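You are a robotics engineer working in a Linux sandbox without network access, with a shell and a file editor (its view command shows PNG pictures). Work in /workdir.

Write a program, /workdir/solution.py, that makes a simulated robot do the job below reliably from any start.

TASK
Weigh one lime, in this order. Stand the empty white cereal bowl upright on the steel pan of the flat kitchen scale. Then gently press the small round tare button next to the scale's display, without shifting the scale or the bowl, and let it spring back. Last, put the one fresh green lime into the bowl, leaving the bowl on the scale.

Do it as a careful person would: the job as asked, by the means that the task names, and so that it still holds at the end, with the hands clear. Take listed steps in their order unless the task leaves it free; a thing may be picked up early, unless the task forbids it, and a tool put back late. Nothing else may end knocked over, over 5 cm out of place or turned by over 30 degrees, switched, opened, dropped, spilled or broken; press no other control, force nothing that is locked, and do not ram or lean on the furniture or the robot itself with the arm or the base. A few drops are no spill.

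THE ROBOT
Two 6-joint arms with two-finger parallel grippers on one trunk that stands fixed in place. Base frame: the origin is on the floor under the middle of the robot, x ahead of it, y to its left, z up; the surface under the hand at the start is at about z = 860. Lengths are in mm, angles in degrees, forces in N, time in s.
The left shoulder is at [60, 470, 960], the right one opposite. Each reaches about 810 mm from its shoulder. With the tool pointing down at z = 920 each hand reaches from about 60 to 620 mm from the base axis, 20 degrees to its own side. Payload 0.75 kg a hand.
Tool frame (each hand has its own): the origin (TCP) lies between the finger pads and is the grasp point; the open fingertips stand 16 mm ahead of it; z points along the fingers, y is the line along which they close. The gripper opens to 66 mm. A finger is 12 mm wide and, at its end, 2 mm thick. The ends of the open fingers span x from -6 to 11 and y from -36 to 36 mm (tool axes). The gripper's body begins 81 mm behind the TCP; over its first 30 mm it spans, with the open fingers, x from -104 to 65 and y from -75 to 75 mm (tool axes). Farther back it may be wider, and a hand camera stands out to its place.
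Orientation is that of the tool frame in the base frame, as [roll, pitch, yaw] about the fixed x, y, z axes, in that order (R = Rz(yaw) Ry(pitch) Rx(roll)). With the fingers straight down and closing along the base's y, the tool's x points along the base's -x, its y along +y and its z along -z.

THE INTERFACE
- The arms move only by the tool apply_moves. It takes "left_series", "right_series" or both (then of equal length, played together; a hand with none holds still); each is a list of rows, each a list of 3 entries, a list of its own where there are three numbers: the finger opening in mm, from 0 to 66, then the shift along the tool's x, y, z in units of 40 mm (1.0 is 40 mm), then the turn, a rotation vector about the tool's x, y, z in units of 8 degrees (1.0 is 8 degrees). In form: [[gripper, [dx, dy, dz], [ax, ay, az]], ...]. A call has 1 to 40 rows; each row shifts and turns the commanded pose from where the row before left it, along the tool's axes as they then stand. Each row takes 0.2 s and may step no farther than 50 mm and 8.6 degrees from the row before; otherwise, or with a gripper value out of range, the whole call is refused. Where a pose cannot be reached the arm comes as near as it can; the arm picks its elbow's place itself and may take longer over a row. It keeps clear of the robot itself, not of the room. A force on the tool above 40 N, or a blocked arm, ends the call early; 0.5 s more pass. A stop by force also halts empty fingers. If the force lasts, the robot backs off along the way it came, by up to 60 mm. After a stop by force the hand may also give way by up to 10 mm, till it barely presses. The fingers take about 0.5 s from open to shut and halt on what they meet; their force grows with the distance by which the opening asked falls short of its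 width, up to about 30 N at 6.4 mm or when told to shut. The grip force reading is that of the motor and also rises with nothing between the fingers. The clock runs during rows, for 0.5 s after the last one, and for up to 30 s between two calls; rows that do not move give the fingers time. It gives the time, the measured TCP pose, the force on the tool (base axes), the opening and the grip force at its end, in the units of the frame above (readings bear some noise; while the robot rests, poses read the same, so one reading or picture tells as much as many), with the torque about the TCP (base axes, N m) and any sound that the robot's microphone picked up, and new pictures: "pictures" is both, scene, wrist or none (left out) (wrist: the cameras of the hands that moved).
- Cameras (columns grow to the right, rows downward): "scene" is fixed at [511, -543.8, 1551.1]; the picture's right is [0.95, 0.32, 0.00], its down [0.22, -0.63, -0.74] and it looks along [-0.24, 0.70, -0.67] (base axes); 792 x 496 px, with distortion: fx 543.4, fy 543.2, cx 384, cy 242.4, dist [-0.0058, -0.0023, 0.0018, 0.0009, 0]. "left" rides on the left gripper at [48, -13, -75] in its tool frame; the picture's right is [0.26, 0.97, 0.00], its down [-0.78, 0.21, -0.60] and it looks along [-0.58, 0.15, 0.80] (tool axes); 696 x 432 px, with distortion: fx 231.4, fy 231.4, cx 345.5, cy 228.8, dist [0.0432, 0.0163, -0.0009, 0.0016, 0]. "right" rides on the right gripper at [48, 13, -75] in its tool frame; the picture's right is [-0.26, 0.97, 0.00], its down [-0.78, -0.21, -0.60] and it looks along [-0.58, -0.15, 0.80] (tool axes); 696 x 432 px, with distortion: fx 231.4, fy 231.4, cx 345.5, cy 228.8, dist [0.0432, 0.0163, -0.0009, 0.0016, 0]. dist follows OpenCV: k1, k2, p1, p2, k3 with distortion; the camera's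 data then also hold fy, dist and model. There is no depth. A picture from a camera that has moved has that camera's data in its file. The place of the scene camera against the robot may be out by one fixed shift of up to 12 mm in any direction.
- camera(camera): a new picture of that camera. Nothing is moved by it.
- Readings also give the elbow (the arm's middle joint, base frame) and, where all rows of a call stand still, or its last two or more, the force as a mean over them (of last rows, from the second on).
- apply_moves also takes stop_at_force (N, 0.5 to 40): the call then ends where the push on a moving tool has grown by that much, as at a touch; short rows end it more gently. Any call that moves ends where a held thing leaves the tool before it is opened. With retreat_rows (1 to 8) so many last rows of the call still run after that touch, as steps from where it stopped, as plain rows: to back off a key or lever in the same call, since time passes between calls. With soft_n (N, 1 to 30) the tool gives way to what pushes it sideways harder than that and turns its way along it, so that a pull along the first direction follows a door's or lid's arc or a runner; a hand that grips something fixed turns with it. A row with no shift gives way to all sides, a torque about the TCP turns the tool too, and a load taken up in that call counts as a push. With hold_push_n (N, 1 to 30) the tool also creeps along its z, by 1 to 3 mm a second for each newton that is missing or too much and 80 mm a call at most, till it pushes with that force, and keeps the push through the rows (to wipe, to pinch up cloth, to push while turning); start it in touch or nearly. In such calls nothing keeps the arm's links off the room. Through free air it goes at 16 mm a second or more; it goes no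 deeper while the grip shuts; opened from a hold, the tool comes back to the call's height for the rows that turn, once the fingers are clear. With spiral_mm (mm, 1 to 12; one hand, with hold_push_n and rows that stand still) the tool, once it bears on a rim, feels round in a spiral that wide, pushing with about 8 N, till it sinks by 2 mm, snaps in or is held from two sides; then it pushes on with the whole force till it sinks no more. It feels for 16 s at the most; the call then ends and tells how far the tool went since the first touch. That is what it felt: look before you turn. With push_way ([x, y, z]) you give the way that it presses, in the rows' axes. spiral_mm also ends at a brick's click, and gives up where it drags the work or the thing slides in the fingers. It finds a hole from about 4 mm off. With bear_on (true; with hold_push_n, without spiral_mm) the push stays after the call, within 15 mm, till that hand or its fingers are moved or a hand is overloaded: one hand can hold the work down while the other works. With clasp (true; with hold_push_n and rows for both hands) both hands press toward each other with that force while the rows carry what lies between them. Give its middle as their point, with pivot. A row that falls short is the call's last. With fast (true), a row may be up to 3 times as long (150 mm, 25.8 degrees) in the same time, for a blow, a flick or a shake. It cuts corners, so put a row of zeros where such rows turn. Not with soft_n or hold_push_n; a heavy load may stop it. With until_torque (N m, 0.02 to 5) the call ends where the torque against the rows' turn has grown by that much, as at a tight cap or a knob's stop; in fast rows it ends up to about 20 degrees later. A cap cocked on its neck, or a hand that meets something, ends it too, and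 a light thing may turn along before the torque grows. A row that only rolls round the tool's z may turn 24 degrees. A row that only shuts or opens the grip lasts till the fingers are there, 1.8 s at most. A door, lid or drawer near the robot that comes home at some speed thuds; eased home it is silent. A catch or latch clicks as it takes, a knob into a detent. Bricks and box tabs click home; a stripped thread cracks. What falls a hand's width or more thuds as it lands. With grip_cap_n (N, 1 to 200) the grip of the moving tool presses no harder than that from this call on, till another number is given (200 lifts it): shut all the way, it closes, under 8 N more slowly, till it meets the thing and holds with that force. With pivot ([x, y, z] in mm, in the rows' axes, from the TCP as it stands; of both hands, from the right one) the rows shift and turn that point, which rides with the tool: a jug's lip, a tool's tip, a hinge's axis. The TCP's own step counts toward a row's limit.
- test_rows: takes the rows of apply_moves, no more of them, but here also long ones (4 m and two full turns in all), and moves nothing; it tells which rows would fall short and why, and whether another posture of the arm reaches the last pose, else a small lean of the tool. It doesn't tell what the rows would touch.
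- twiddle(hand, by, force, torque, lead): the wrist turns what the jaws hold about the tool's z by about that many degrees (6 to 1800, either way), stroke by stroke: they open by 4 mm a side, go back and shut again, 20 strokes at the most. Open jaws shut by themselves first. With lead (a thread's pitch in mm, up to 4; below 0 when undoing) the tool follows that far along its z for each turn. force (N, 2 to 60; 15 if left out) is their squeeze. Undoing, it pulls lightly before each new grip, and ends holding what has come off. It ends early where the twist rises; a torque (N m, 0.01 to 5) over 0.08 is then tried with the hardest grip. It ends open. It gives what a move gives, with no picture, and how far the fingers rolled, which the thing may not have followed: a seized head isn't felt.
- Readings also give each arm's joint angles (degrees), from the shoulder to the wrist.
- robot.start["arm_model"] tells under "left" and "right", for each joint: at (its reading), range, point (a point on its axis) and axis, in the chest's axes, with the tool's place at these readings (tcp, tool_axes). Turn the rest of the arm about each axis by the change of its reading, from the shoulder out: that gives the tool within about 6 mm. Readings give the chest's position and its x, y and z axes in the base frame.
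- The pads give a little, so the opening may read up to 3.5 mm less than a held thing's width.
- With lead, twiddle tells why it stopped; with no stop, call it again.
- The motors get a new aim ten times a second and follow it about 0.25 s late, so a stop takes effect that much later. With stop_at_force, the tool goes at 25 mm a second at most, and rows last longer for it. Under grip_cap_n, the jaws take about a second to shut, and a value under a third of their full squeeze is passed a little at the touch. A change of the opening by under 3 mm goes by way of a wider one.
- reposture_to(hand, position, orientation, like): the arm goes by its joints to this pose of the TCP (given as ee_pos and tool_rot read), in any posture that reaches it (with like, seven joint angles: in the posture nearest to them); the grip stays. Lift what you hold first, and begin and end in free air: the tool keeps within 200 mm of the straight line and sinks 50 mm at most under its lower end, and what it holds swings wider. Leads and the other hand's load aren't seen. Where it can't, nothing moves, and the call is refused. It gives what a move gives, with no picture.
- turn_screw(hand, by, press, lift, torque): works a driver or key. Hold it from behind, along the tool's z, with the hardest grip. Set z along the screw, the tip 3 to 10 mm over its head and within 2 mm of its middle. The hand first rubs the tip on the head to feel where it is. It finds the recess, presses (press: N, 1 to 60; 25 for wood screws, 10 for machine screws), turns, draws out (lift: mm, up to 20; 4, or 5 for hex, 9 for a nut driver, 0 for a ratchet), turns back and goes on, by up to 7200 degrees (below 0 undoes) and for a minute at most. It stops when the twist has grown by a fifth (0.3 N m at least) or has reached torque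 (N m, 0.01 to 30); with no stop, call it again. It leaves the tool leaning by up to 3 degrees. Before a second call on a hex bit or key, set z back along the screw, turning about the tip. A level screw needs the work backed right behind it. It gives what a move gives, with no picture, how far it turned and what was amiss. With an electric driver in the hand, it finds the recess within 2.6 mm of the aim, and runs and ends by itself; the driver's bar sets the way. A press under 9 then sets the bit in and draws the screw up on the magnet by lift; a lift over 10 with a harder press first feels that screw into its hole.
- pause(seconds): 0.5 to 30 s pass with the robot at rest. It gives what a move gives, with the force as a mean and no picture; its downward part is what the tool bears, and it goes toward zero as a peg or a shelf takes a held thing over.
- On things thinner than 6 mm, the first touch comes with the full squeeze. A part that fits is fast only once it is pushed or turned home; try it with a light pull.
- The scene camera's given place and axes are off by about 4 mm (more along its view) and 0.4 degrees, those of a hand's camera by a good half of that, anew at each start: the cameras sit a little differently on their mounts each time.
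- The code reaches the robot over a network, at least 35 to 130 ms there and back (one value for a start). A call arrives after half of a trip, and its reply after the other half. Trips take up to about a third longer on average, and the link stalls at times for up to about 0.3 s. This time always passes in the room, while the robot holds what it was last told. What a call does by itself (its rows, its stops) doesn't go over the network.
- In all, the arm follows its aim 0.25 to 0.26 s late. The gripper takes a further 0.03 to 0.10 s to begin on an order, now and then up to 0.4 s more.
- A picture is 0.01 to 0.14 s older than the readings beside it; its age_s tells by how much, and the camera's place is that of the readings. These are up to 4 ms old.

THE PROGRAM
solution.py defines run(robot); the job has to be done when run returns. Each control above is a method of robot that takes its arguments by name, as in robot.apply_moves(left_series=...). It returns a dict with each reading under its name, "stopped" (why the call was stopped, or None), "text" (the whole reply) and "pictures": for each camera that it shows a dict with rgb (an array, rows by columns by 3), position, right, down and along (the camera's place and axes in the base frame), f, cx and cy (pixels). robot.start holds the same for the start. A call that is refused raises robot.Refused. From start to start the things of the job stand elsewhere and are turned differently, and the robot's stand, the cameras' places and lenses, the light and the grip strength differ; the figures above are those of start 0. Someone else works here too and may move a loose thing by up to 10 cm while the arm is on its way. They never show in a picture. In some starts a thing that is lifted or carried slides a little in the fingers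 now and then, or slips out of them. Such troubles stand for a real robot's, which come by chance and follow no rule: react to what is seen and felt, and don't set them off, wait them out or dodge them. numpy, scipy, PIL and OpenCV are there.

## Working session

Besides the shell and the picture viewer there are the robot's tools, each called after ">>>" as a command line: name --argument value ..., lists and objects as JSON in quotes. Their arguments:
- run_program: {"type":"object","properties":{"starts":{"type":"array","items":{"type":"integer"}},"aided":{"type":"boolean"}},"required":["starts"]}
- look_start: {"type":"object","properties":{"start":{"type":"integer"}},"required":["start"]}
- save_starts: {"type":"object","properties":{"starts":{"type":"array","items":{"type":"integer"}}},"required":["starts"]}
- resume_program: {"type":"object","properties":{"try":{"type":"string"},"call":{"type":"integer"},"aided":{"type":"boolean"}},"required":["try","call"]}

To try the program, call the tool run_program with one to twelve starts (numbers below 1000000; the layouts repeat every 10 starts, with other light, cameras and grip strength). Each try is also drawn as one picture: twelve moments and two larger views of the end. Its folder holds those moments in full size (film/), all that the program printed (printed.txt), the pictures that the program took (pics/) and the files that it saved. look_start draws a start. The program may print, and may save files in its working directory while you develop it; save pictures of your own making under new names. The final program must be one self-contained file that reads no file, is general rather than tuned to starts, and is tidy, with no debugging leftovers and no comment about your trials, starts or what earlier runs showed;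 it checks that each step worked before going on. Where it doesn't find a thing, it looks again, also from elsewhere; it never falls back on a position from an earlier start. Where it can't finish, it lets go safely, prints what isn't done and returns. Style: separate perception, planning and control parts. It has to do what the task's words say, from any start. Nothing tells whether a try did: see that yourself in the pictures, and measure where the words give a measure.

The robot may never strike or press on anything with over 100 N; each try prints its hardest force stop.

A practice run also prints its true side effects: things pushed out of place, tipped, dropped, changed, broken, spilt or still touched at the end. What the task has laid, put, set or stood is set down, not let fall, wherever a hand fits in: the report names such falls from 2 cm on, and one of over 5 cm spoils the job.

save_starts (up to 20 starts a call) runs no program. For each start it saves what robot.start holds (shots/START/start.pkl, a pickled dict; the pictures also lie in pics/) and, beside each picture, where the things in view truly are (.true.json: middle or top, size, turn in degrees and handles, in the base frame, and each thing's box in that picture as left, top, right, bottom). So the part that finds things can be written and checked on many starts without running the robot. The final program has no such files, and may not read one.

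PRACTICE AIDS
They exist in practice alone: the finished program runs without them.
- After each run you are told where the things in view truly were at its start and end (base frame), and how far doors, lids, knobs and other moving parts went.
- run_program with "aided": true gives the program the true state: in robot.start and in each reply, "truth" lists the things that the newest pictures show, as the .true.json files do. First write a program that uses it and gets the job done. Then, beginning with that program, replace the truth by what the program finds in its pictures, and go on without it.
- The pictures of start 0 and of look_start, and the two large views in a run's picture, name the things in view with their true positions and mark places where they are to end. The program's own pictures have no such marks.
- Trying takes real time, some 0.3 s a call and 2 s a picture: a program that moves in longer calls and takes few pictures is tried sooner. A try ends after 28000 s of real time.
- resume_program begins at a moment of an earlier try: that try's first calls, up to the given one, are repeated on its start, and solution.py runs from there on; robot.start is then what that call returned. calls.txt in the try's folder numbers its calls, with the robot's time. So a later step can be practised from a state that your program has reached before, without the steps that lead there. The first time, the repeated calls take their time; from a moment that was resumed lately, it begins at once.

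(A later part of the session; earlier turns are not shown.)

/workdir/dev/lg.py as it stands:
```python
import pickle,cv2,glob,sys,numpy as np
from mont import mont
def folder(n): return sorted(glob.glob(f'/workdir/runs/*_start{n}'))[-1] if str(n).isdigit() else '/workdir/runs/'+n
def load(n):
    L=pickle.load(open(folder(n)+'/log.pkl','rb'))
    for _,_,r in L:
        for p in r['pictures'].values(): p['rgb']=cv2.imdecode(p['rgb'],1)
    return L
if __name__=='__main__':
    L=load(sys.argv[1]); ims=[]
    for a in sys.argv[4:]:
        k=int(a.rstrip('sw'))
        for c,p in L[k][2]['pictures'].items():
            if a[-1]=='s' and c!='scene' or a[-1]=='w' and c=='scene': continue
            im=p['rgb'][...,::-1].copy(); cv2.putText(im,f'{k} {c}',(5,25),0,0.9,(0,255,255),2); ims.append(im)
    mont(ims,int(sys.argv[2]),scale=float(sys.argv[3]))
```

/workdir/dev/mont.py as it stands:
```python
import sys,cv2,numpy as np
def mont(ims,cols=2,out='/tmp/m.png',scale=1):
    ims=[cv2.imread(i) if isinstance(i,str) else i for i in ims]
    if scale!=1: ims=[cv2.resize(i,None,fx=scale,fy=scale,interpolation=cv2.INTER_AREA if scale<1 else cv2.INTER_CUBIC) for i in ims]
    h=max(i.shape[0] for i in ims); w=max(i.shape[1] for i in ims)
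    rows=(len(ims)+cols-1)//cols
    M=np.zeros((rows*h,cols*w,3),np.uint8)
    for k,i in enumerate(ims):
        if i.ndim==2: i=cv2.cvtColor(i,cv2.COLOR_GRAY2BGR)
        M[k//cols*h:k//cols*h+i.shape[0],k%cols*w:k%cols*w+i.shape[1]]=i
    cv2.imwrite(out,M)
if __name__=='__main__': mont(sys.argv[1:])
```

```bash
cd /workdir; cut -c1-210 $(ls -d runs/*_start3 | tail -1)/notes.txt | sed -z 's/\n      lag/ lag/g'
```

```text
    find: [539.1  21.2 878.5] yaw -0.2 tilt [-0. -0.] sup 0.96 seen 1.00 (3.4s)
    find: [502.6 211.7 934.2] yaw -0.0 tilt [ 0. -0.] sup 0.96 seen 1.00 (0.4s)
    lime: [288.2 -66.7 883.4] yaw 125.8 tilt [0. 0.] sup 0.83 seen 1.00 (0.1s)
#1 t5.7 r n4 [253.2, -198.0, 1127.7] F[7.8, 11.3, 8.4] w66.0/0.1     lag [ 3.2  2.  -2.3] stretch 498
#2 t9.5 l n16 [423.0, 299.3, 1041.0] F[11.3, -5.8, 6.0] w59.9/0.1     lag [-0.5 -2.  -4.3] stretch 431
#3 tNone {'camera': 'left'} ['left']  ['taken']
    find: [490.8 230.7 929.2] yaw -0.0 tilt [ 1.1 -1.3] sup 0.92 seen 0.86 (0.1s)
#4 t10.8 l n2 [412.9, 289.8, 994.4] F[7.2, -4.1, 4.7] w59.9/0.1     lag [0.3 1.4 1.1] stretch 394
#5 tNone {'camera': 'left'} ['left']  ['taken']
    find: [489.2 229.9 928.4] yaw -0.0 tilt [ 0.9 -1.6] sup 0.92 seen 0.79 (0.2s)
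#6 t12.1 l n1 [413.1, 273.3, 975.8] F[2.1, 0.8, 6.6] w59.9/0.1     lag [0.5 0.6 6.7] stretch 386
#7 tNone {'camera': 'left'} ['left']  ['taken']
    find: [488.3 228.2 927.9] yaw -0.0 tilt [ 0.8 -1.7] sup 0.90 seen 0.80 (0.2s)
#8 t13.8 l n4 [430.2, 261.1, 924.5] F[2.2, 0.6, 6.6] w59.9/0.0     lag [ 2.  -1.   7.6] stretch 379
#9 t14.7 l n1 [428.4, 262.2, 916.2] F[1.3, -0.7, 6.5] w59.9/0.0     lag [ 2.2 -0.9  6.9] stretch 374
#10 tNone {'camera': 'left'} ['left']  ['taken']
    find: [488.  224.5 927.7] yaw -0.1 tilt [ 0.8 -2.2] sup 0.66 seen 0.68 (0.2s)
#11 t16.6 l n3 [427.8, 261.8, 914.7] F[0.0, -1.9, 6.5] w10.7/22.6  ['scene', 'left']   lag [ 1.6 -1.3  5.4] stretch 374
#12 t18.1 l n4 [423.6, 264.0, 935.4] F[1.4, -0.8, -13.9] w10.7/21.8     lag [ -4.2   2.2 -19.3] stretch 395
#13 t18.9 l n1 [428.1, 260.8, 955.2] F[1.8, -1.6, -14.0] w10.7/22.2     lag [ -3.9   1.2 -18.8] stretch 408
#14 t19.8 l n1 [428.5, 260.7, 955.9] F[3.2, -0.8, -12.6] w10.7/21.5  ['scene', 'left']   lag [ -3.5   1.1 -18.1] stretch 408
#15 tNone {'camera': 'left'} ['left']  ['taken']
    find: [480.  233.4 969.7] yaw 0.0 tilt [ 1.7 -2.2] sup 0.84 seen 0.27 (0.1s)
#16 t23.1 l n11 [505.6, 72.9, 952.2] F[-20.6, 19.1, -6.8] w10.5/22.0  ['scene', 'left']   lag [-0.3  5.5 -4.7] stretch 561
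#17 t24.0 l n1 [506.9, 71.4, 950.9] F[2.2, -2.8, 5.4] w10.4/21.7     lag [1. 4. 1.] stretch 559
#18 t24.8 l n1 [507.5, 71.0, 946.7] F[2.3, -0.7, 4.0] w10.4/22.4     lag [1.6 3.6 0.8] stretch 557
#19 t25.7 l n1 [507.3, 70.7, 942.7] F[2.5, -2.5, 3.8] w10.4/22.0     lag [1.4 3.3 0.8] stretch 556
#20 t26.5 l n1 [507.7, 70.5, 939.2] F[3.2, -2.1, 4.0] w10.4/22.2     lag [1.8 3.1 1.3] stretch 555
#21 t27.3 l n1 [507.1, 69.4, 936.6] F[3.2, -2.3, 3.6] w10.4/21.8     lag [1.2 2.  2.7] stretch 554
#22 t28.1 l n1 [507.9, 68.5, 934.4] F[4.7, -2.2, 6.5] w10.4/21.7     lag [2.  1.1 4.5] stretch 553
#23 t28.9 l n1 [507.9, 67.2, 932.8] F[10.7, -10.0, 11.9] w10.1/22.2     lag [ 2.  -0.2  6.9] stretch 552
#24 t29.8 l n1 [507.9, 67.1, 932.8] F[9.1, -9.4, 12.0] w10.1/22.4  ['scene', 'left']   lag [ 2.  -0.3  6.9] stretch 552
#25 t31.0 l n2 [507.1, 67.5, 929.2] F[6.9, -6.3, 6.0] w40.2/0.0  ['scene', 'left']   lag [1.2 0.1 3.3] stretch 552
#26 t32.6 l n4 [484.3, 86.5, 997.1] F[1.4, 0.5, -9.6] w40.2/0.2  ['scene', 'left']   lag [  1.3  -1.6 -22.4] stretch 557
#27 t36.7 l n17 [252.1, 275.8, 1114.5] F[10.1, -9.5, 6.2] w66.2/0.1     lag [ 2.1 -4.2 -0.5] stretch 445
#28 t39.2 r n9 [422.6, -63.6, 1014.0] F[-9.2, -9.9, -2.3] w66.0/0.0     lag [-4.5 -1.4  4.6] stretch 529
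#29 tNone {'camera': 'right'} ['right']  ['taken']
    find: [518.7  29.1 884. ] yaw 0.2 tilt [ 1.6 -0.6] sup 0.76 seen 0.73 (0.1s)
#30 t40.8 r n3 [433.3, -27.6, 958.7] F[-11.8, -14.4, -2.2] w0.0/16.9     lag [-0.6 -2.4  3.9] stretch 532
#31 tNone {'camera': 'right'} ['right']  ['taken']
    find: [522.2  28.5 882.6] yaw 0.1 tilt [ 1.9 -0.7] sup 0.98 seen 0.67 (0.1s)
#32 t42.1 r n2 [436.4, -22.2, 932.4] F[0.8, 2.1, 5.7] w0.0/17.0     lag [-0.9  3.5  9. ] stretch 523
#33 tNone {'camera': 'right'} ['right']  ['taken']
    find: [523.7  27.1 882.2] yaw -0.0 tilt [ 1.9 -0.8] sup 0.81 seen 0.55 (0.3s)
#34 t43.3 r n1 [438.3, -24.4, 920.6] F[1.6, 2.5, 5.8] w0.0/16.3     lag [-0.4  2.4  9.6] stretch 520
#35 t44.1 r n1 [438.3, -27.3, 910.2] F[1.1, 1.5, 5.3] w0.0/17.3     lag [-0.7  1.8  8.7] stretch 516
#36 t45.4 r n3 [438.3, -27.5, 905.4] F[-0.6, -1.9, 5.2] w0.0/16.5  ['right']   lag [-0.7  1.6  6.4] stretch 515
#37 t46.6 r n3 [438.6, -28.0, 903.5] F[-1.0, -1.8, 3.4] w0.0/17.3     lag [-0.4  1.1  7. ] stretch 514
#38 t47.8 r n3 [438.7, -28.0, 902.0] F[-4.5, -3.4, 4.7] w0.0/17.3  ['right']   lag [-0.3  1.1  8. ] stretch 514
#39 t49.1 r n3 [439.4, -27.3, 900.4] F[-3.6, -3.9, 6.4] w0.0/16.9    ['heard: click'] lag [0.4 1.8 8.9] stretch 513
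#40 t50.3 r n3 [439.8, -26.8, 900.1] F[-5.1, -4.2, 7.3] w0.0/17.1  ['right']   lag [ 0.8  2.3 11.1] stretch 513
#41 t51.6 r n3 [440.6, -25.8, 900.1] F[-2.8, -2.5, 11.0] w0.0/16.7     lag [ 1.6  3.3 13.6] stretch 512
#42 t52.8 r n3 [441.3, -25.1, 900.3] F[0.8, 0.0, 11.2] w0.0/17.0  ['right']   lag [ 2.3  4.  16.3] stretch 512
#43 t54.0 r n3 [441.9, -24.6, 900.0] F[1.0, 1.7, 15.0] w0.0/16.8     lag [ 2.9  4.5 18.5] stretch 511
#44 t55.4 r n3 [442.2, -24.2, 900.0] F[1.9, 0.8, 17.9] w0.0/16.8  ['right']   lag [ 3.2  4.9 21. ] stretch 511
#45 t56.8 r n4 [439.0, -28.9, 951.5] F[0.2, 1.2, -7.5] w0.0/17.1  ['scene', 'right']   lag [  0.3  -2.1 -21.5] stretch 539
#46 t58.2 r n3 [400.2, -69.7, 1022.5] F[13.1, 13.5, 2.0] w65.5/0.0     lag [  1.7   1.7 -10.5] stretch 511
#47 t61.4 r n13 [293.2, -67.9, 1000.9] F[9.5, 16.4, 0.5] w65.5/0.0     lag [ 3.5  1.7 -8.4] stretch 502
#48 tNone {'camera': 'right'} ['right']  ['taken']
    lime: [271.  -53.  887.2] yaw -61.9 tilt [ 1.9 -0.8] sup 0.72 seen 1.00 (0.1s)
#49 t63.0 r n3 [274.9, -57.3, 955.4] F[1.0, 0.2, 6.1] w65.5/0.0     lag [ 2.7 -1.2  7.4] stretch 478
#50 tNone {'camera': 'right'} ['right']  ['taken']
    lime: [274.7 -53.1 885.6] yaw 107.7 tilt [ 1.9 -0.8] sup 0.71 seen 1.00 (0.1s)
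#51 t64.6 r n4 [276.2, -53.3, 899.7] F[0.1, 1.5, 5.7] w65.5/0.1     lag [0.4 2.9 8.2] stretch 461
#52 t65.4 r n1 [276.3, -56.3, 891.5] F[0.1, 2.4, 6.0] w65.5/0.0     lag [0.8 2.9 8.3] stretch 456
#53 t66.3 r n1 [276.2, -56.7, 890.8] F[0.9, 2.3, 6.1] w65.5/0.1  ['right']   lag [0.7 2.5 7.6] stretch 456
#54 t67.7 r n3 [276.1, -56.3, 890.1] F[2.8, 6.8, 10.9] w43.4/22.0  ['scene', 'right']   lag [0.6 2.9 6.9] stretch 456
#55 t69.5 r n5 [277.6, -54.6, 1004.4] F[0.5, 0.6, -8.2] w43.4/21.5  ['scene', 'right']   lag [  1.5   1.7 -15.7] stretch 512
#56 t71.5 r n6 [278.5, -54.7, 1009.4] F[6.0, 12.4, -0.8] w43.4/21.3     lag [  2.4   1.6 -10.7] stretch 503
#57 t74.5 r n12 [499.8, -25.3, 1021.4] F[-15.6, -14.9, -4.5] w43.4/21.1  ['scene']   lag [-4.2 -0.7  1.4] stretch 566
#58 tNone {'camera': 'right'} ['right']  ['taken']
    find: [567.9  25.  951.7] yaw -0.0 tilt [ 2.4 -0.7] sup 0.73 seen 0.55 (0.1s)
#59 t76.3 r n4 [538.6, -9.9, 976.0] F[-14.8, -12.2, -1.8] w43.4/21.5  ['scene']   lag [-3.  -0.9  1.2] stretch 566
#60 tNone {'camera': 'right'} ['right']  ['taken']
    find: [570.9  22.6 953.9] yaw -0.0 tilt [ 2.4 -0.3] sup 1.00 seen 0.47 (0.2s)
#61 t78.0 r n3 [565.2, 16.5, 933.4] F[-21.7, -20.3, -2.7] w43.4/21.8  ['scene']   lag [-2.  -1.3  3.6] stretch 590
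#62 tNone {'camera': 'right'} ['right']  ['taken']
    find: [570.6  22.8 954.4] yaw -0.0 tilt [ 1.8 -0.7] sup 0.97 seen 0.28 (0.1s)
#63 t79.5 r n2 [566.6, 16.8, 934.0] F[-19.1, -18.5, -1.3] w56.0/0.1  ['scene', 'right']   lag [-0.6 -1.   4.2] stretch 590
#64 t81.2 r n5 [524.6, -35.5, 1005.4] F[16.2, 15.8, 0.9] w56.6/0.1  ['scene', 'right']   lag [  2.9   4.8 -19. ] stretch 549
```

```bash
cd /workdir/dev; python3 lg.py 3 3 0.7 3 7 10 11w 14 16 24w 26 31 36 44 45w 50 53 55w 58 60 62 63
```

```text
(no output)
```

View /tmp/m.png

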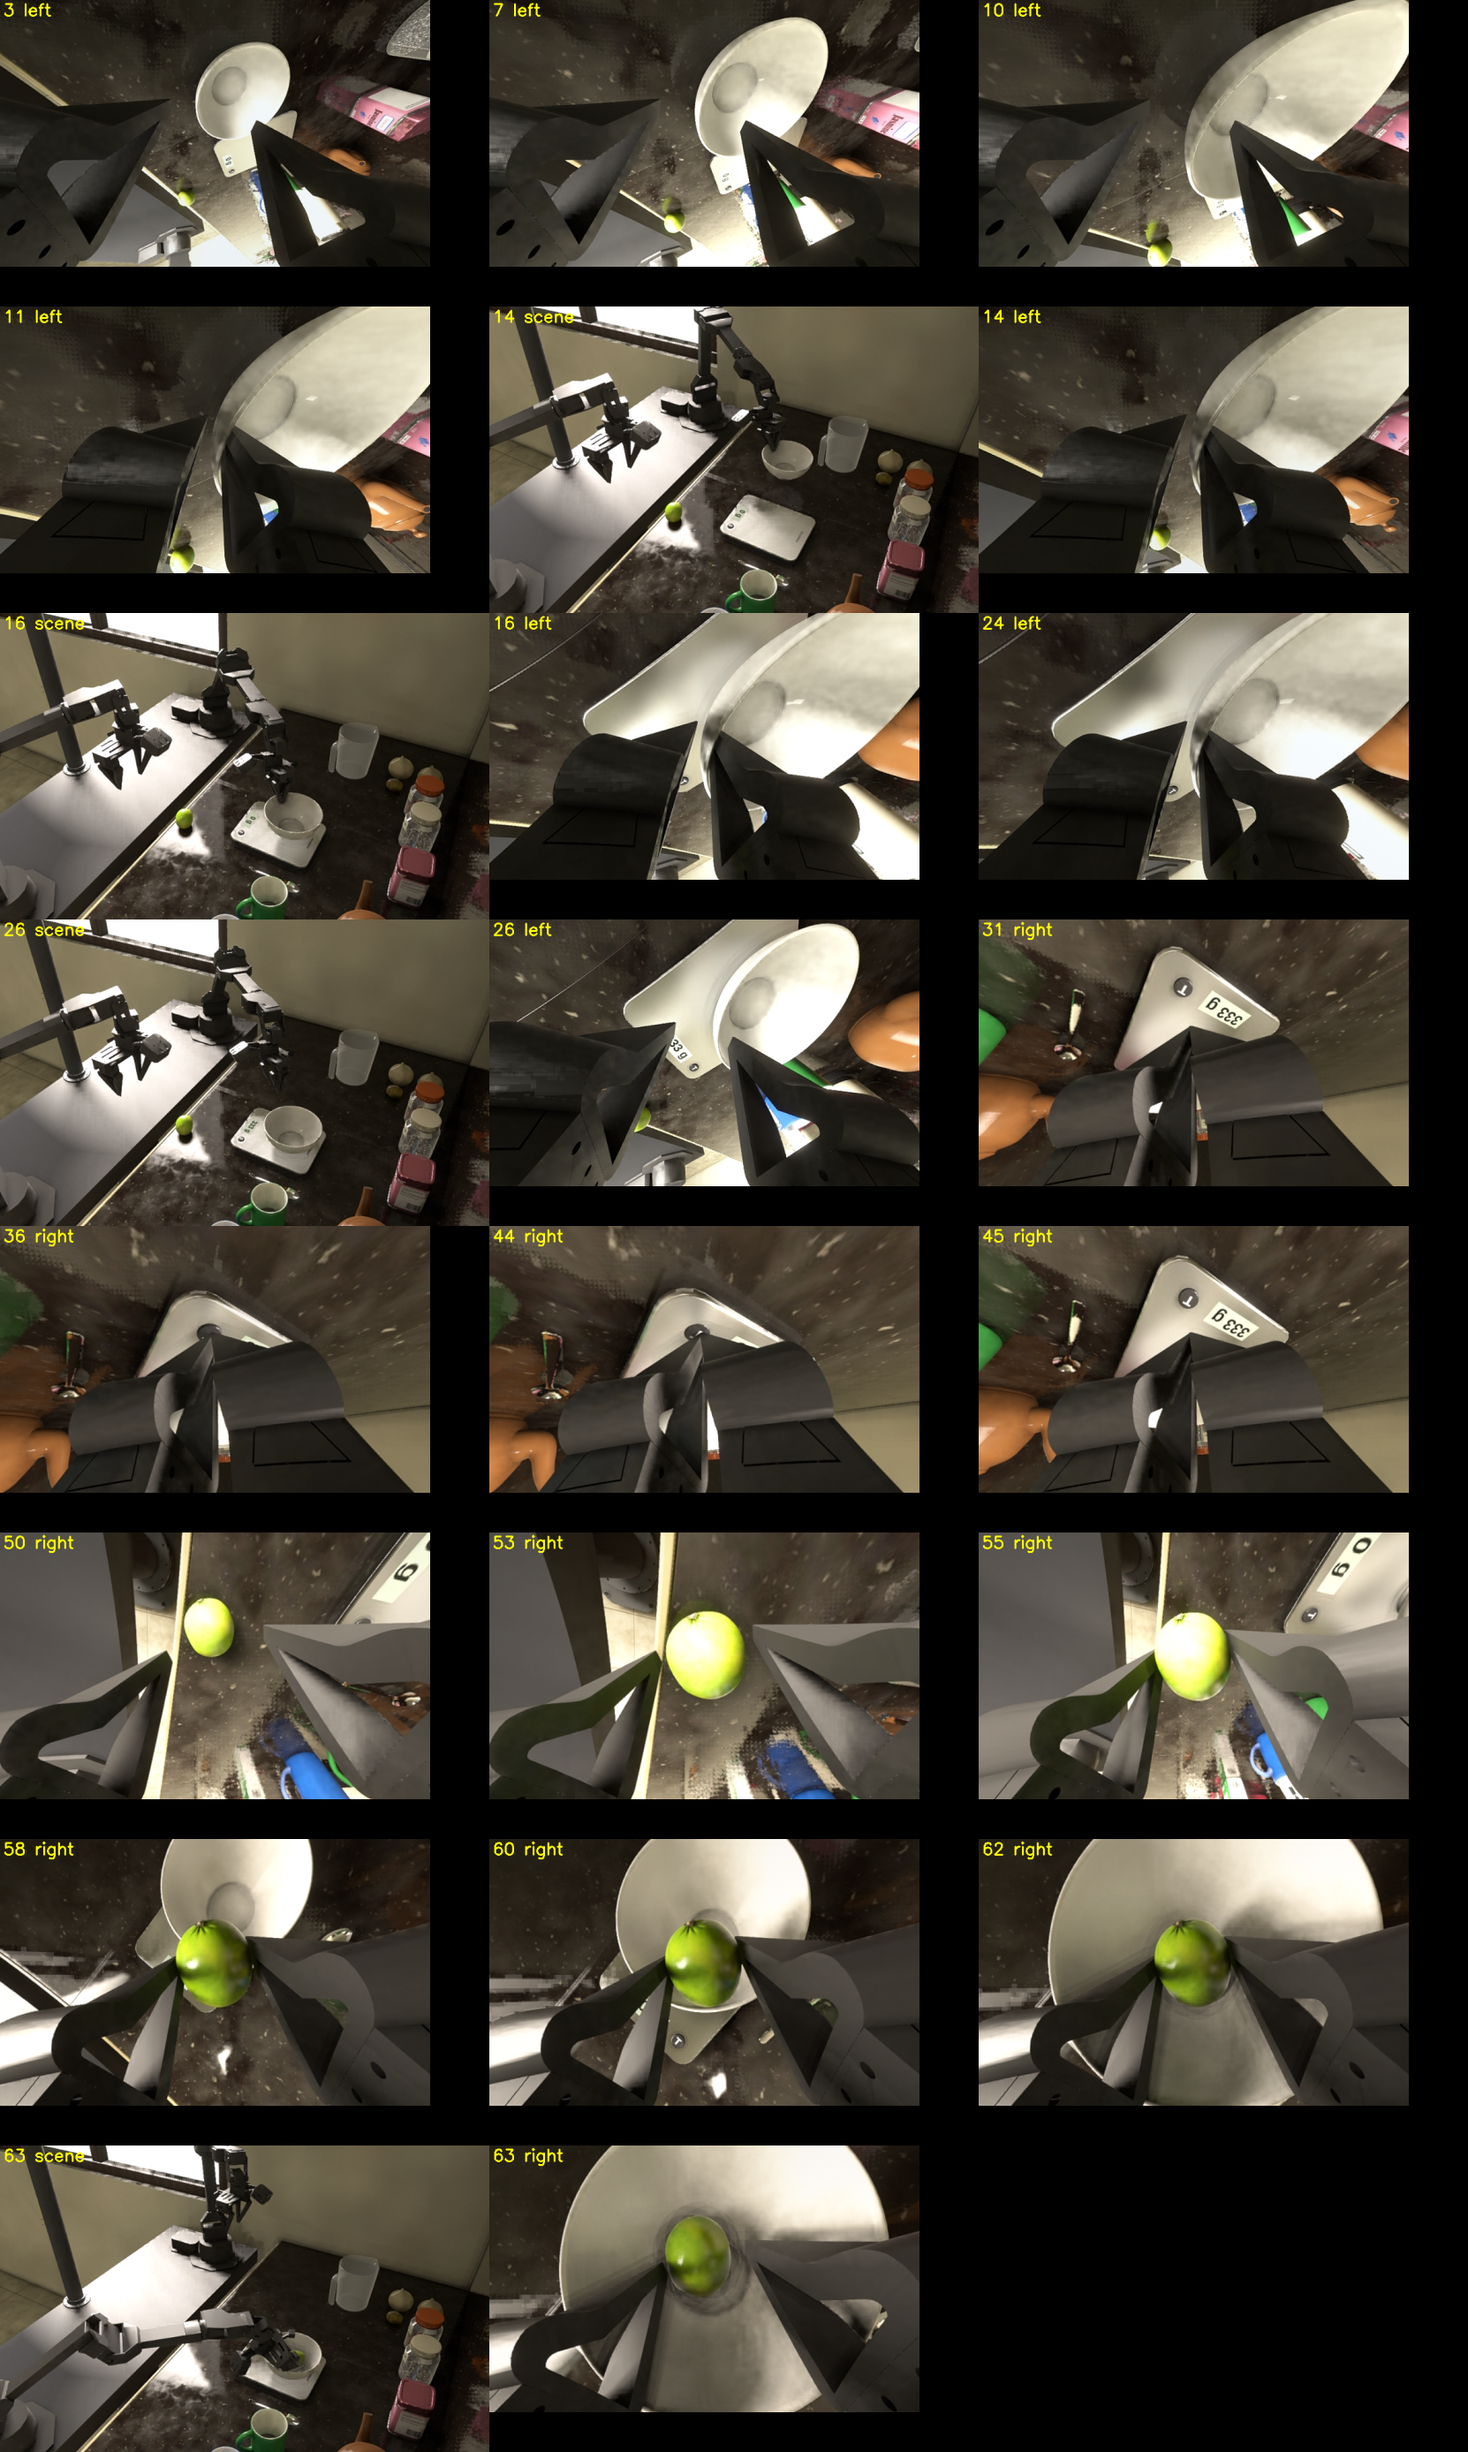

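```bash
cd /workdir/dev; cat > tr.py <<'EOF'
from lg import *
L=load(sys.argv[1]); last={}
for i,(n,kw,r) in enumerate(L):
    for t in r.get('truth',[]):
        if t['name'] in ('cereal bowl','lime','kitchen scale','kitchen scale tare button'):
            v=(t['centre'],t.get('tilt'),t.get('now'),t.get('yaw'))
            if last.get(t['name'])!=v: print(i,r.get('t'),t['name'],v)
            last[t['name']]=v
EOF
python3 tr.py 3; python3 -c "
from lg import *
L=load(3); print([k for k in L[39][2] if k not in L[38][2]], L[39][2].get('heard')); print([l for l in L[61][2]['text'].split('\n') if 'joint' in l or 'elbow' in l])"
```

```text
0 0.0 cereal bowl ([490.0, 230.0, 894.0], 0, None, -90.0)
0 0.0 kitchen scale tare button ([444.0, -25.0, 879.0], None, -0.0, None)
0 0.0 lime ([282.0, -59.0, 883.0], 0, None, 122.0)
0 0.0 kitchen scale ([530.0, 30.0, 869.0], 0, None, -90.0)
11 16.6 cereal bowl ([494.0, 232.0, 895.0], 1, None, -86.0)
12 18.1 cereal bowl ([488.0, 235.0, 912.0], 2, None, -85.0)
13 18.9 cereal bowl ([493.0, 232.0, 932.0], 2, None, -86.0)
14 19.8 cereal bowl ([493.0, 232.0, 933.0], 2, None, -86.0)
16 23.1 cereal bowl ([563.0, 32.0, 929.0], 1, None, -96.0)
17 24.0 cereal bowl ([564.0, 30.0, 928.0], 1, None, -96.0)
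18 24.8 cereal bowl ([565.0, 29.0, 924.0], 1, None, -96.0)
19 25.7 cereal bowl ([565.0, 29.0, 921.0], 1, None, -97.0)
20 26.5 cereal bowl ([565.0, 29.0, 917.0], 1, None, -97.0)
21 27.3 cereal bowl ([564.0, 28.0, 914.0], 1, None, -97.0)
22 28.1 cereal bowl ([565.0, 27.0, 913.0], 1, None, -97.0)
23 28.9 cereal bowl ([566.0, 26.0, 913.0], 2, None, -95.0)
25 31.0 cereal bowl ([567.0, 26.0, 912.0], 0, None, -95.0)
38 47.8 kitchen scale tare button ([444.0, -25.0, 878.0], None, 0.5, None)
39 49.1 kitchen scale tare button ([444.0, -25.0, 877.0], None, 1.7, None)
40 50.3 kitchen scale tare button ([444.0, -25.0, 877.0], None, 2.0, None)
45 56.8 kitchen scale tare button ([444.0, -25.0, 879.0], None, -0.0, None)
54 67.7 lime ([280.0, -59.0, 883.0], 2, None, 122.0)
55 69.5 lime ([283.0, -57.0, 997.0], 5, None, 121.0)
56 71.5 lime ([282.0, -58.0, 1002.0], 5, None, 81.0)
57 74.5 lime ([500.0, -24.0, 1012.0], 29, None, 59.0)
58 None lime ([500.0, -23.0, 1012.0], 29, None, 58.0)
59 76.3 lime ([537.0, -7.0, 966.0], 35, None, 57.0)
60 None lime ([538.0, -6.0, 967.0], 35, None, 57.0)
61 78.0 cereal bowl ([567.0, 26.0, 912.0], 0, None, -96.0)
61 78.0 lime ([564.0, 20.0, 923.0], 36, None, 57.0)
63 79.5 cereal bowl ([566.0, 24.0, 912.0], 0, None, -97.0)
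63 79.5 lime ([571.0, 35.0, 909.0], 0, None, 47.0)
64 81.2 cereal bowl ([558.0, 16.0, 912.0], 0, None, -96.0)
64 81.2 lime ([562.0, 27.0, 909.0], 0, None, 48.0)
['heard'] click
['left_joint angles: [45.1, -16.3, 0.0, 96.6, 0.1, 99.7, 44.6]', 'left_elbow: [41.6, 489.7, 1263.8]', 'right_joint angles: [41.9, 52.3, 0.0, 39.8, 9.7, 48.3, 166.5]', 'right_elbow: [263.9, -285.0, 1095.1]', "right joints allow a turn about the tool's z of: [0.0, -340.0]"]
```

```bash
cd /workdir/dev; ls -la . ../runs; cat p1.py
```

```text
.:
total 84
drwxr-xr-x 2 agent agent  4096 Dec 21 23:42 .
drwxr-xr-x 7 agent agent  4096 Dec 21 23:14 ..
-rw-r--r-- 1 agent agent  2216 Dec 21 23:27 ba.py
-rw-r--r-- 1 agent agent  2200 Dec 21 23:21 base.py
-rw-r--r-- 1 agent agent  1499 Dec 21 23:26 cal.py
-rw-r--r-- 1 agent agent  1305 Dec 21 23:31 clr.py
-rw-r--r-- 1 agent agent   792 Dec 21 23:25 fing.py
-rw-r--r-- 1 agent agent  1118 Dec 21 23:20 geo.py
-rw-r--r-- 1 agent agent  1880 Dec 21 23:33 harness.py
-rw-r--r-- 1 agent agent  1625 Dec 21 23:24 kin.py
-rw-r--r-- 1 agent agent   760 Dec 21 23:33 lg.py
-rw-r--r-- 1 agent agent   646 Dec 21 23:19 mont.py
-rw-r--r-- 1 agent agent 10659 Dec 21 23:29 p1.py
-rw-r--r-- 1 agent agent  2242 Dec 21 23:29 p2.py
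-rw-r--r-- 1 agent agent  1602 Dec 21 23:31 prof.py
-rw-r--r-- 1 agent agent  1181 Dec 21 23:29 t1.py
-rw-r--r-- 1 agent agent   371 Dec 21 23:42 tr.py
-rw-r--r-- 1 agent agent  5852 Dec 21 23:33 v0.py

../runs:
total 28
drwxr-xr-x 7 agent agent 4096 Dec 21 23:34 .
drwxr-xr-x 7 agent agent 4096 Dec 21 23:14 ..
drwxr-xr-x 4 agent agent 4096 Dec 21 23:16 002_start0
drwxr-xr-x 4 agent agent 4096 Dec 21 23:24 003_start1
drwxr-xr-x 4 agent agent 4096 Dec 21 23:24 003_start3
drwxr-xr-x 4 agent agent 4096 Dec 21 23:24 003_start5
drwxr-xr-x 4 agent agent 4096 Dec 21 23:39 004_start3
import math
from dataclasses import dataclass, field, replace

import cv2
import numpy as np
from scipy.spatial.transform import Rotation

COUNTER_Z = 860.0
SCALE_HEIGHT = 18.0
SCALE_HALF = (110.0, 85.0)
SCALE_CORNER = 21.0
PAN_CENTRE = np.array([18.0, 0.0, 0.0])
DISPLAY_CENTRE = np.array([-86.0, 0.0, 0.0])
DISPLAY_HALF = (12.0, 30.0)
BUTTON_TOP = np.array([-86.0, -55.0, 3.0])
BUTTON_RADIUS = 9.0
BOWL_RADIUS = 74.5
BOWL_HEIGHT = 68.0
FINGER_HULL = np.array([(11, 0, 16), (-6, 0, 16), (11, 3, 16), (-6, 3, 16), (22, 0, -35), (22, 23, -35),
                        (25, 24, -45), (25, 0, -45), (20, 24, -58), (-6, 0, -40), (-6, 0, -70)], float)
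UP = np.array([0.0, 0.0, 1.0])


def turn(vector_deg):
    return Rotation.from_rotvec(vector_deg, degrees=True).as_matrix()


def unit(v):
    return v / np.maximum(np.linalg.norm(v, axis=-1, keepdims=True), 1e-9)


def sample(image, uv):
    """Bilinear samples of an image at pixel positions of shape (rows, columns, 2); zero outside."""
    uv = uv.astype(np.float32)
    return cv2.remap(image, uv[..., 0], uv[..., 1], cv2.INTER_LINEAR)


class View:
    """A picture with its camera, in the base frame as the robot reads it."""

    def __init__(self, picture, tool=None):
        self.rgb = np.ascontiguousarray(picture["rgb"][..., :3])
        self.origin = np.array(picture["position"], float)
        axes = np.array([picture["right"], picture["down"], picture["along"]], float).T
        self.axes = Rotation.from_matrix(axes).as_matrix()
        self.focal = np.array([picture["f"], picture.get("fy", picture["f"])], float)
        self.centre = np.array([picture["cx"], picture["cy"]], float)
        self.dist = np.array(picture.get("dist", np.zeros(5)), float)
        self.tool = tool
        self.pivot = self.origin if tool is None else tool[0]
        self.lab = cv2.cvtColor(cv2.GaussianBlur(self.rgb.astype(np.float32) / 255, (0, 0), 0.7), cv2.COLOR_RGB2Lab)
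        self.free = np.ones(self.rgb.shape[:2], np.float32)
        if tool is not None:
            self._mask_fingers(*tool)

    def _mask_fingers(self, position, axes, opening):
        for side in (-1, 1):
            hull = (FINGER_HULL + [0, opening / 2, 0]) * [1, side, 1]
            uv = np.clip(self.project(hull @ axes.T + position), -2000, 2000)
            self.hide(np.vstack([uv, uv + [0, 600]]))

    def hide(self, uv, margin=8):
        hull = cv2.convexHull(np.clip(uv, -3000, 3000).astype(np.int32))
        cv2.fillConvexPoly(self.free, hull, 0)
        cv2.polylines(self.free, [hull], True, 0, 2 * margin)

    def project(self, points):
        q = (points - self.origin) @ self.axes
        xy = q[..., :2] / np.maximum(q[..., 2:], 1.0)
        xy = xy * np.minimum(1.0, 2.5 / np.maximum(np.linalg.norm(xy, axis=-1, keepdims=True), 1e-9))
        x, y = xy[..., 0], xy[..., 1]
        k1, k2, p1, p2, k3 = self.dist
        r2 = x * x + y * y
        gain = 1 + r2 * (k1 + r2 * (k2 + r2 * k3))
        bent = np.stack([x * gain + 2 * p1 * x * y + p2 * (r2 + 2 * x * x),
                         y * gain + 2 * p2 * x * y + p1 * (r2 + 2 * y * y)], -1)
        return bent * self.focal + self.centre

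    def rays(self, uv):
        bent = ((np.asarray(uv, float) - self.centre) / self.focal).reshape(-1, 1, 2)
        xy = cv2.undistortPointsIter(bent, np.eye(3), self.dist, None, None, (cv2.TERM_CRITERIA_COUNT, 20, 0))
        return unit(np.c_[xy.reshape(-1, 2), np.ones(len(xy))]) @ self.axes.T

    def read(self, points, tilt):
        """Where level-frame points appear to lie when the hand is tilted against its reading."""
        return (points - self.pivot) @ turn([*tilt, 0]).T + self.pivot


@dataclass
class Outline:
    """Edge points of a thing in its own frame, with outward normals."""
    points: np.ndarray
    normals: np.ndarray
    part: np.ndarray


def rounded_box(centre, half, radius, step, part):
    points, normals = [], []
    for quarter, (sx, sy) in enumerate([(1, 1), (-1, 1), (-1, -1), (1, -1)]):
        corner = np.array([sx * (half[0] - radius), sy * (half[1] - radius)])
        count = round(radius * math.pi / 2 / step)
        for angle in (quarter + (np.arange(count) + 0.5) / max(count, 1)) * math.pi / 2:
            normals.append([math.cos(angle), math.sin(angle)])
            points.append(corner + radius * np.array(normals[-1]))
        angle = (quarter + 1) * math.pi / 2
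        normal = np.array([math.cos(angle), math.sin(angle)])
        length = 2 * (half[quarter % 2] - radius)
        count = round(length / step)
        for s in (np.arange(count) + 0.5) / max(count, 1) * length:
            normals.append(normal)
            points.append(corner + radius * normal + s * np.array([-normal[1], normal[0]]))
    flat = np.zeros((len(points), 1))
    return np.hstack([points, flat]) + centre, np.hstack([normals, flat]), np.full(len(points), part)


def outline_of(*boxes):
    return Outline(*(np.concatenate(parts) for parts in zip(*(rounded_box(*b, i) for i, b in enumerate(boxes)))))


SCALE_OUTLINE = outline_of((-1.5 * UP, SCALE_HALF, SCALE_CORNER, 5.0),
                           (DISPLAY_CENTRE, DISPLAY_HALF, 0.0, 3.0),
                           (BUTTON_TOP - 1.5 * UP, (BUTTON_RADIUS,) * 2, BUTTON_RADIUS, 2.0))
RIM_OUTLINE = outline_of((np.zeros(3), (BOWL_RADIUS,) * 2, BOWL_RADIUS, 4.0))


@dataclass
class Sighting:
    """A thing's place in the levelled frame of a view; tilt is the hand's error against its reading."""
    position: np.ndarray
    yaw: float = 0.0
    tilt: np.ndarray = field(default_factory=lambda: np.zeros(2))
    support: float = 0.0
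    seen: float = 0.0

    def place(self, local):
        return local @ turn([0, 0, self.yaw]).T + self.position

    def vector(self):
        return np.r_[self.position, self.yaw, self.tilt]


def find_edges(view, uv, normals, reach):
    """Offset along each normal to the likeliest edge, and that edge's contrast."""
    offsets = np.arange(-reach - 1, reach + 1.25, 0.5)
    line = uv[:, None] + normals[:, None] * offsets[:, None]
    along = normals[:, None, ::-1] * [-1, 1]
    before, on, after = (sample(view.lab, line + k * along) for k in (-1.5, 0, 1.5))
    profile = (before + on + after) / 3
    across = np.linalg.norm(profile[:, 4:] - profile[:, :-4], axis=-1) / 2
    sideways = np.linalg.norm(after - before, axis=-1)[:, 2:-2] / 3
    contrast = np.maximum(across - sideways, 0)
    offsets = offsets[2:-2]
    clear = sample(view.free, line) > 0.99
    contrast *= clear[:, 4:] & clear[:, :-4]
    padded = np.pad(contrast, ((0, 0), (1, 1)), constant_values=np.inf)
    peaks = (contrast >= padded[:, :-2]) & (contrast >= padded[:, 2:])
    merit = peaks * np.sqrt(contrast) * np.exp(-0.5 * (offsets / reach) ** 2)
    best = merit.argmax(1)
    rows = np.arange(len(uv))
    low, mid, high = (contrast[rows, np.clip(best + k, 0, len(offsets) - 1)] for k in (-1, 0, 1))
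    shift = 0.25 * (high - low) / np.maximum(2 * mid - low - high, 1e-3)
    return offsets[best] + np.clip(shift, -0.25, 0.25), mid * peaks[rows, best]


def fit_outline(view, outline, guess, spread, prior=None, reaches=(10, 7, 5, 3, 2.5)):
    """Robustly draws the outline onto the picture's edges; spread is the prior's doubt in each unknown."""
    def pixels(v, local=outline.points):
        return view.project(view.read(local @ turn([0, 0, v[3]]).T + v[:3], v[4:]))

    v = guess.vector()
    anchor = (prior or guess).vector()
    stiffness = 1 / np.square(spread)
    tangents = np.cross(UP, outline.normals)
    for reach in reaches:
        uv = pixels(v)
        normals = unit(pixels(v, outline.points + 0.5 * tangents) - uv)[:, ::-1] * [-1, 1]
        offset, contrast = find_edges(view, uv, normals, reach)
        target = uv + offset[:, None] * normals
        trust = np.clip(contrast / 3.0, 0, 1) ** 2
        for _ in range(3):
            now = pixels(v)
            miss = np.sum((target - now) * normals, 1)
            slope = np.stack([np.sum((pixels(v + 0.05 * e) - now) * normals, 1) / 0.05 for e in np.eye(6)], 1)
            weight = 0.1 * trust / (1 + (miss / (0.3 * reach)) ** 2) ** 2
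            v = v + np.linalg.solve(slope.T @ (slope * weight[:, None]) + np.diag(stiffness),
                                    slope.T @ (weight * miss) + stiffness * (anchor - v))
    visible = sample(view.free, pixels(v)[None])[0] > 0.99
    hits = visible & (np.abs(miss) < 1.5) & (contrast > 1.0)
    return Sighting(v[:3], v[3], v[4:], hits.sum() / max(visible.sum(), 1), visible.mean())


def top_view(view, centre, tilt, half, cell):
    """The picture laid flat on the level plane through centre: Lab colours, validity and the cells' places."""
    steps = np.arange(-half, half + cell / 2, cell)
    grid = centre + np.stack(np.broadcast_arrays(steps[:, None], steps[None, :], 0.0), -1)
    uv = view.project(view.read(grid, tilt))
    return sample(view.lab, uv), sample(view.free, uv) > 0.99, grid


def search_outline(view, outline, centre, tilt, radius, yaws, count=4, cell=2.0):
    """The best few places for an outline within radius of centre, by matching edge directions."""
    extent = np.linalg.norm(outline.points[:, :2], axis=1).max() + cell
    flat, valid, grid = top_view(view, centre, tilt, radius + extent, cell)
    flat = cv2.GaussianBlur(flat, (0, 0), 0.8)
    gx, gy = np.gradient(flat, axis=(0, 1))
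    doubled = np.sum((gx + 1j * gy) ** 2, -1) * cv2.erode(valid.astype(np.uint8), np.ones((5, 5)))
    doubled /= np.abs(doubled) + 3.0 ** 2
    fields = [cv2.GaussianBlur(f.astype(np.float32), (0, 0), 1.2) for f in (doubled.real, doubled.imag)]
    middle = math.ceil(extent / cell)
    best, best_yaw = np.full(valid.shape, -1.0), np.zeros(valid.shape)
    for yaw in yaws:
        spin = turn([0, 0, yaw])
        cells = np.rint((outline.points @ spin.T)[:, :2] / cell).astype(int) + middle
        normals = outline.normals @ spin.T
        wanted = (normals[:, 0] + 1j * normals[:, 1]) ** 2 / len(normals)
        score = 0
        for image, values in zip(fields, (wanted.real, wanted.imag)):
            kernel = np.zeros((2 * middle + 1,) * 2, np.float32)
            np.add.at(kernel, tuple(cells.T), values)
            score = score + cv2.filter2D(image, -1, kernel, borderType=cv2.BORDER_CONSTANT)
        best_yaw[score > best] = yaw
        best = np.maximum(best, score)
    best[np.linalg.norm(grid - centre, axis=-1) > radius] = -1
    found = []
    for _ in range(count):
        peak = np.unravel_index(best.argmax(), best.shape)
        found.append(Sighting(grid[peak], best_yaw[peak], np.array(tilt, float), best[peak]))
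        best[np.linalg.norm(grid - grid[peak], axis=-1) < 10] = -1
    return found
```

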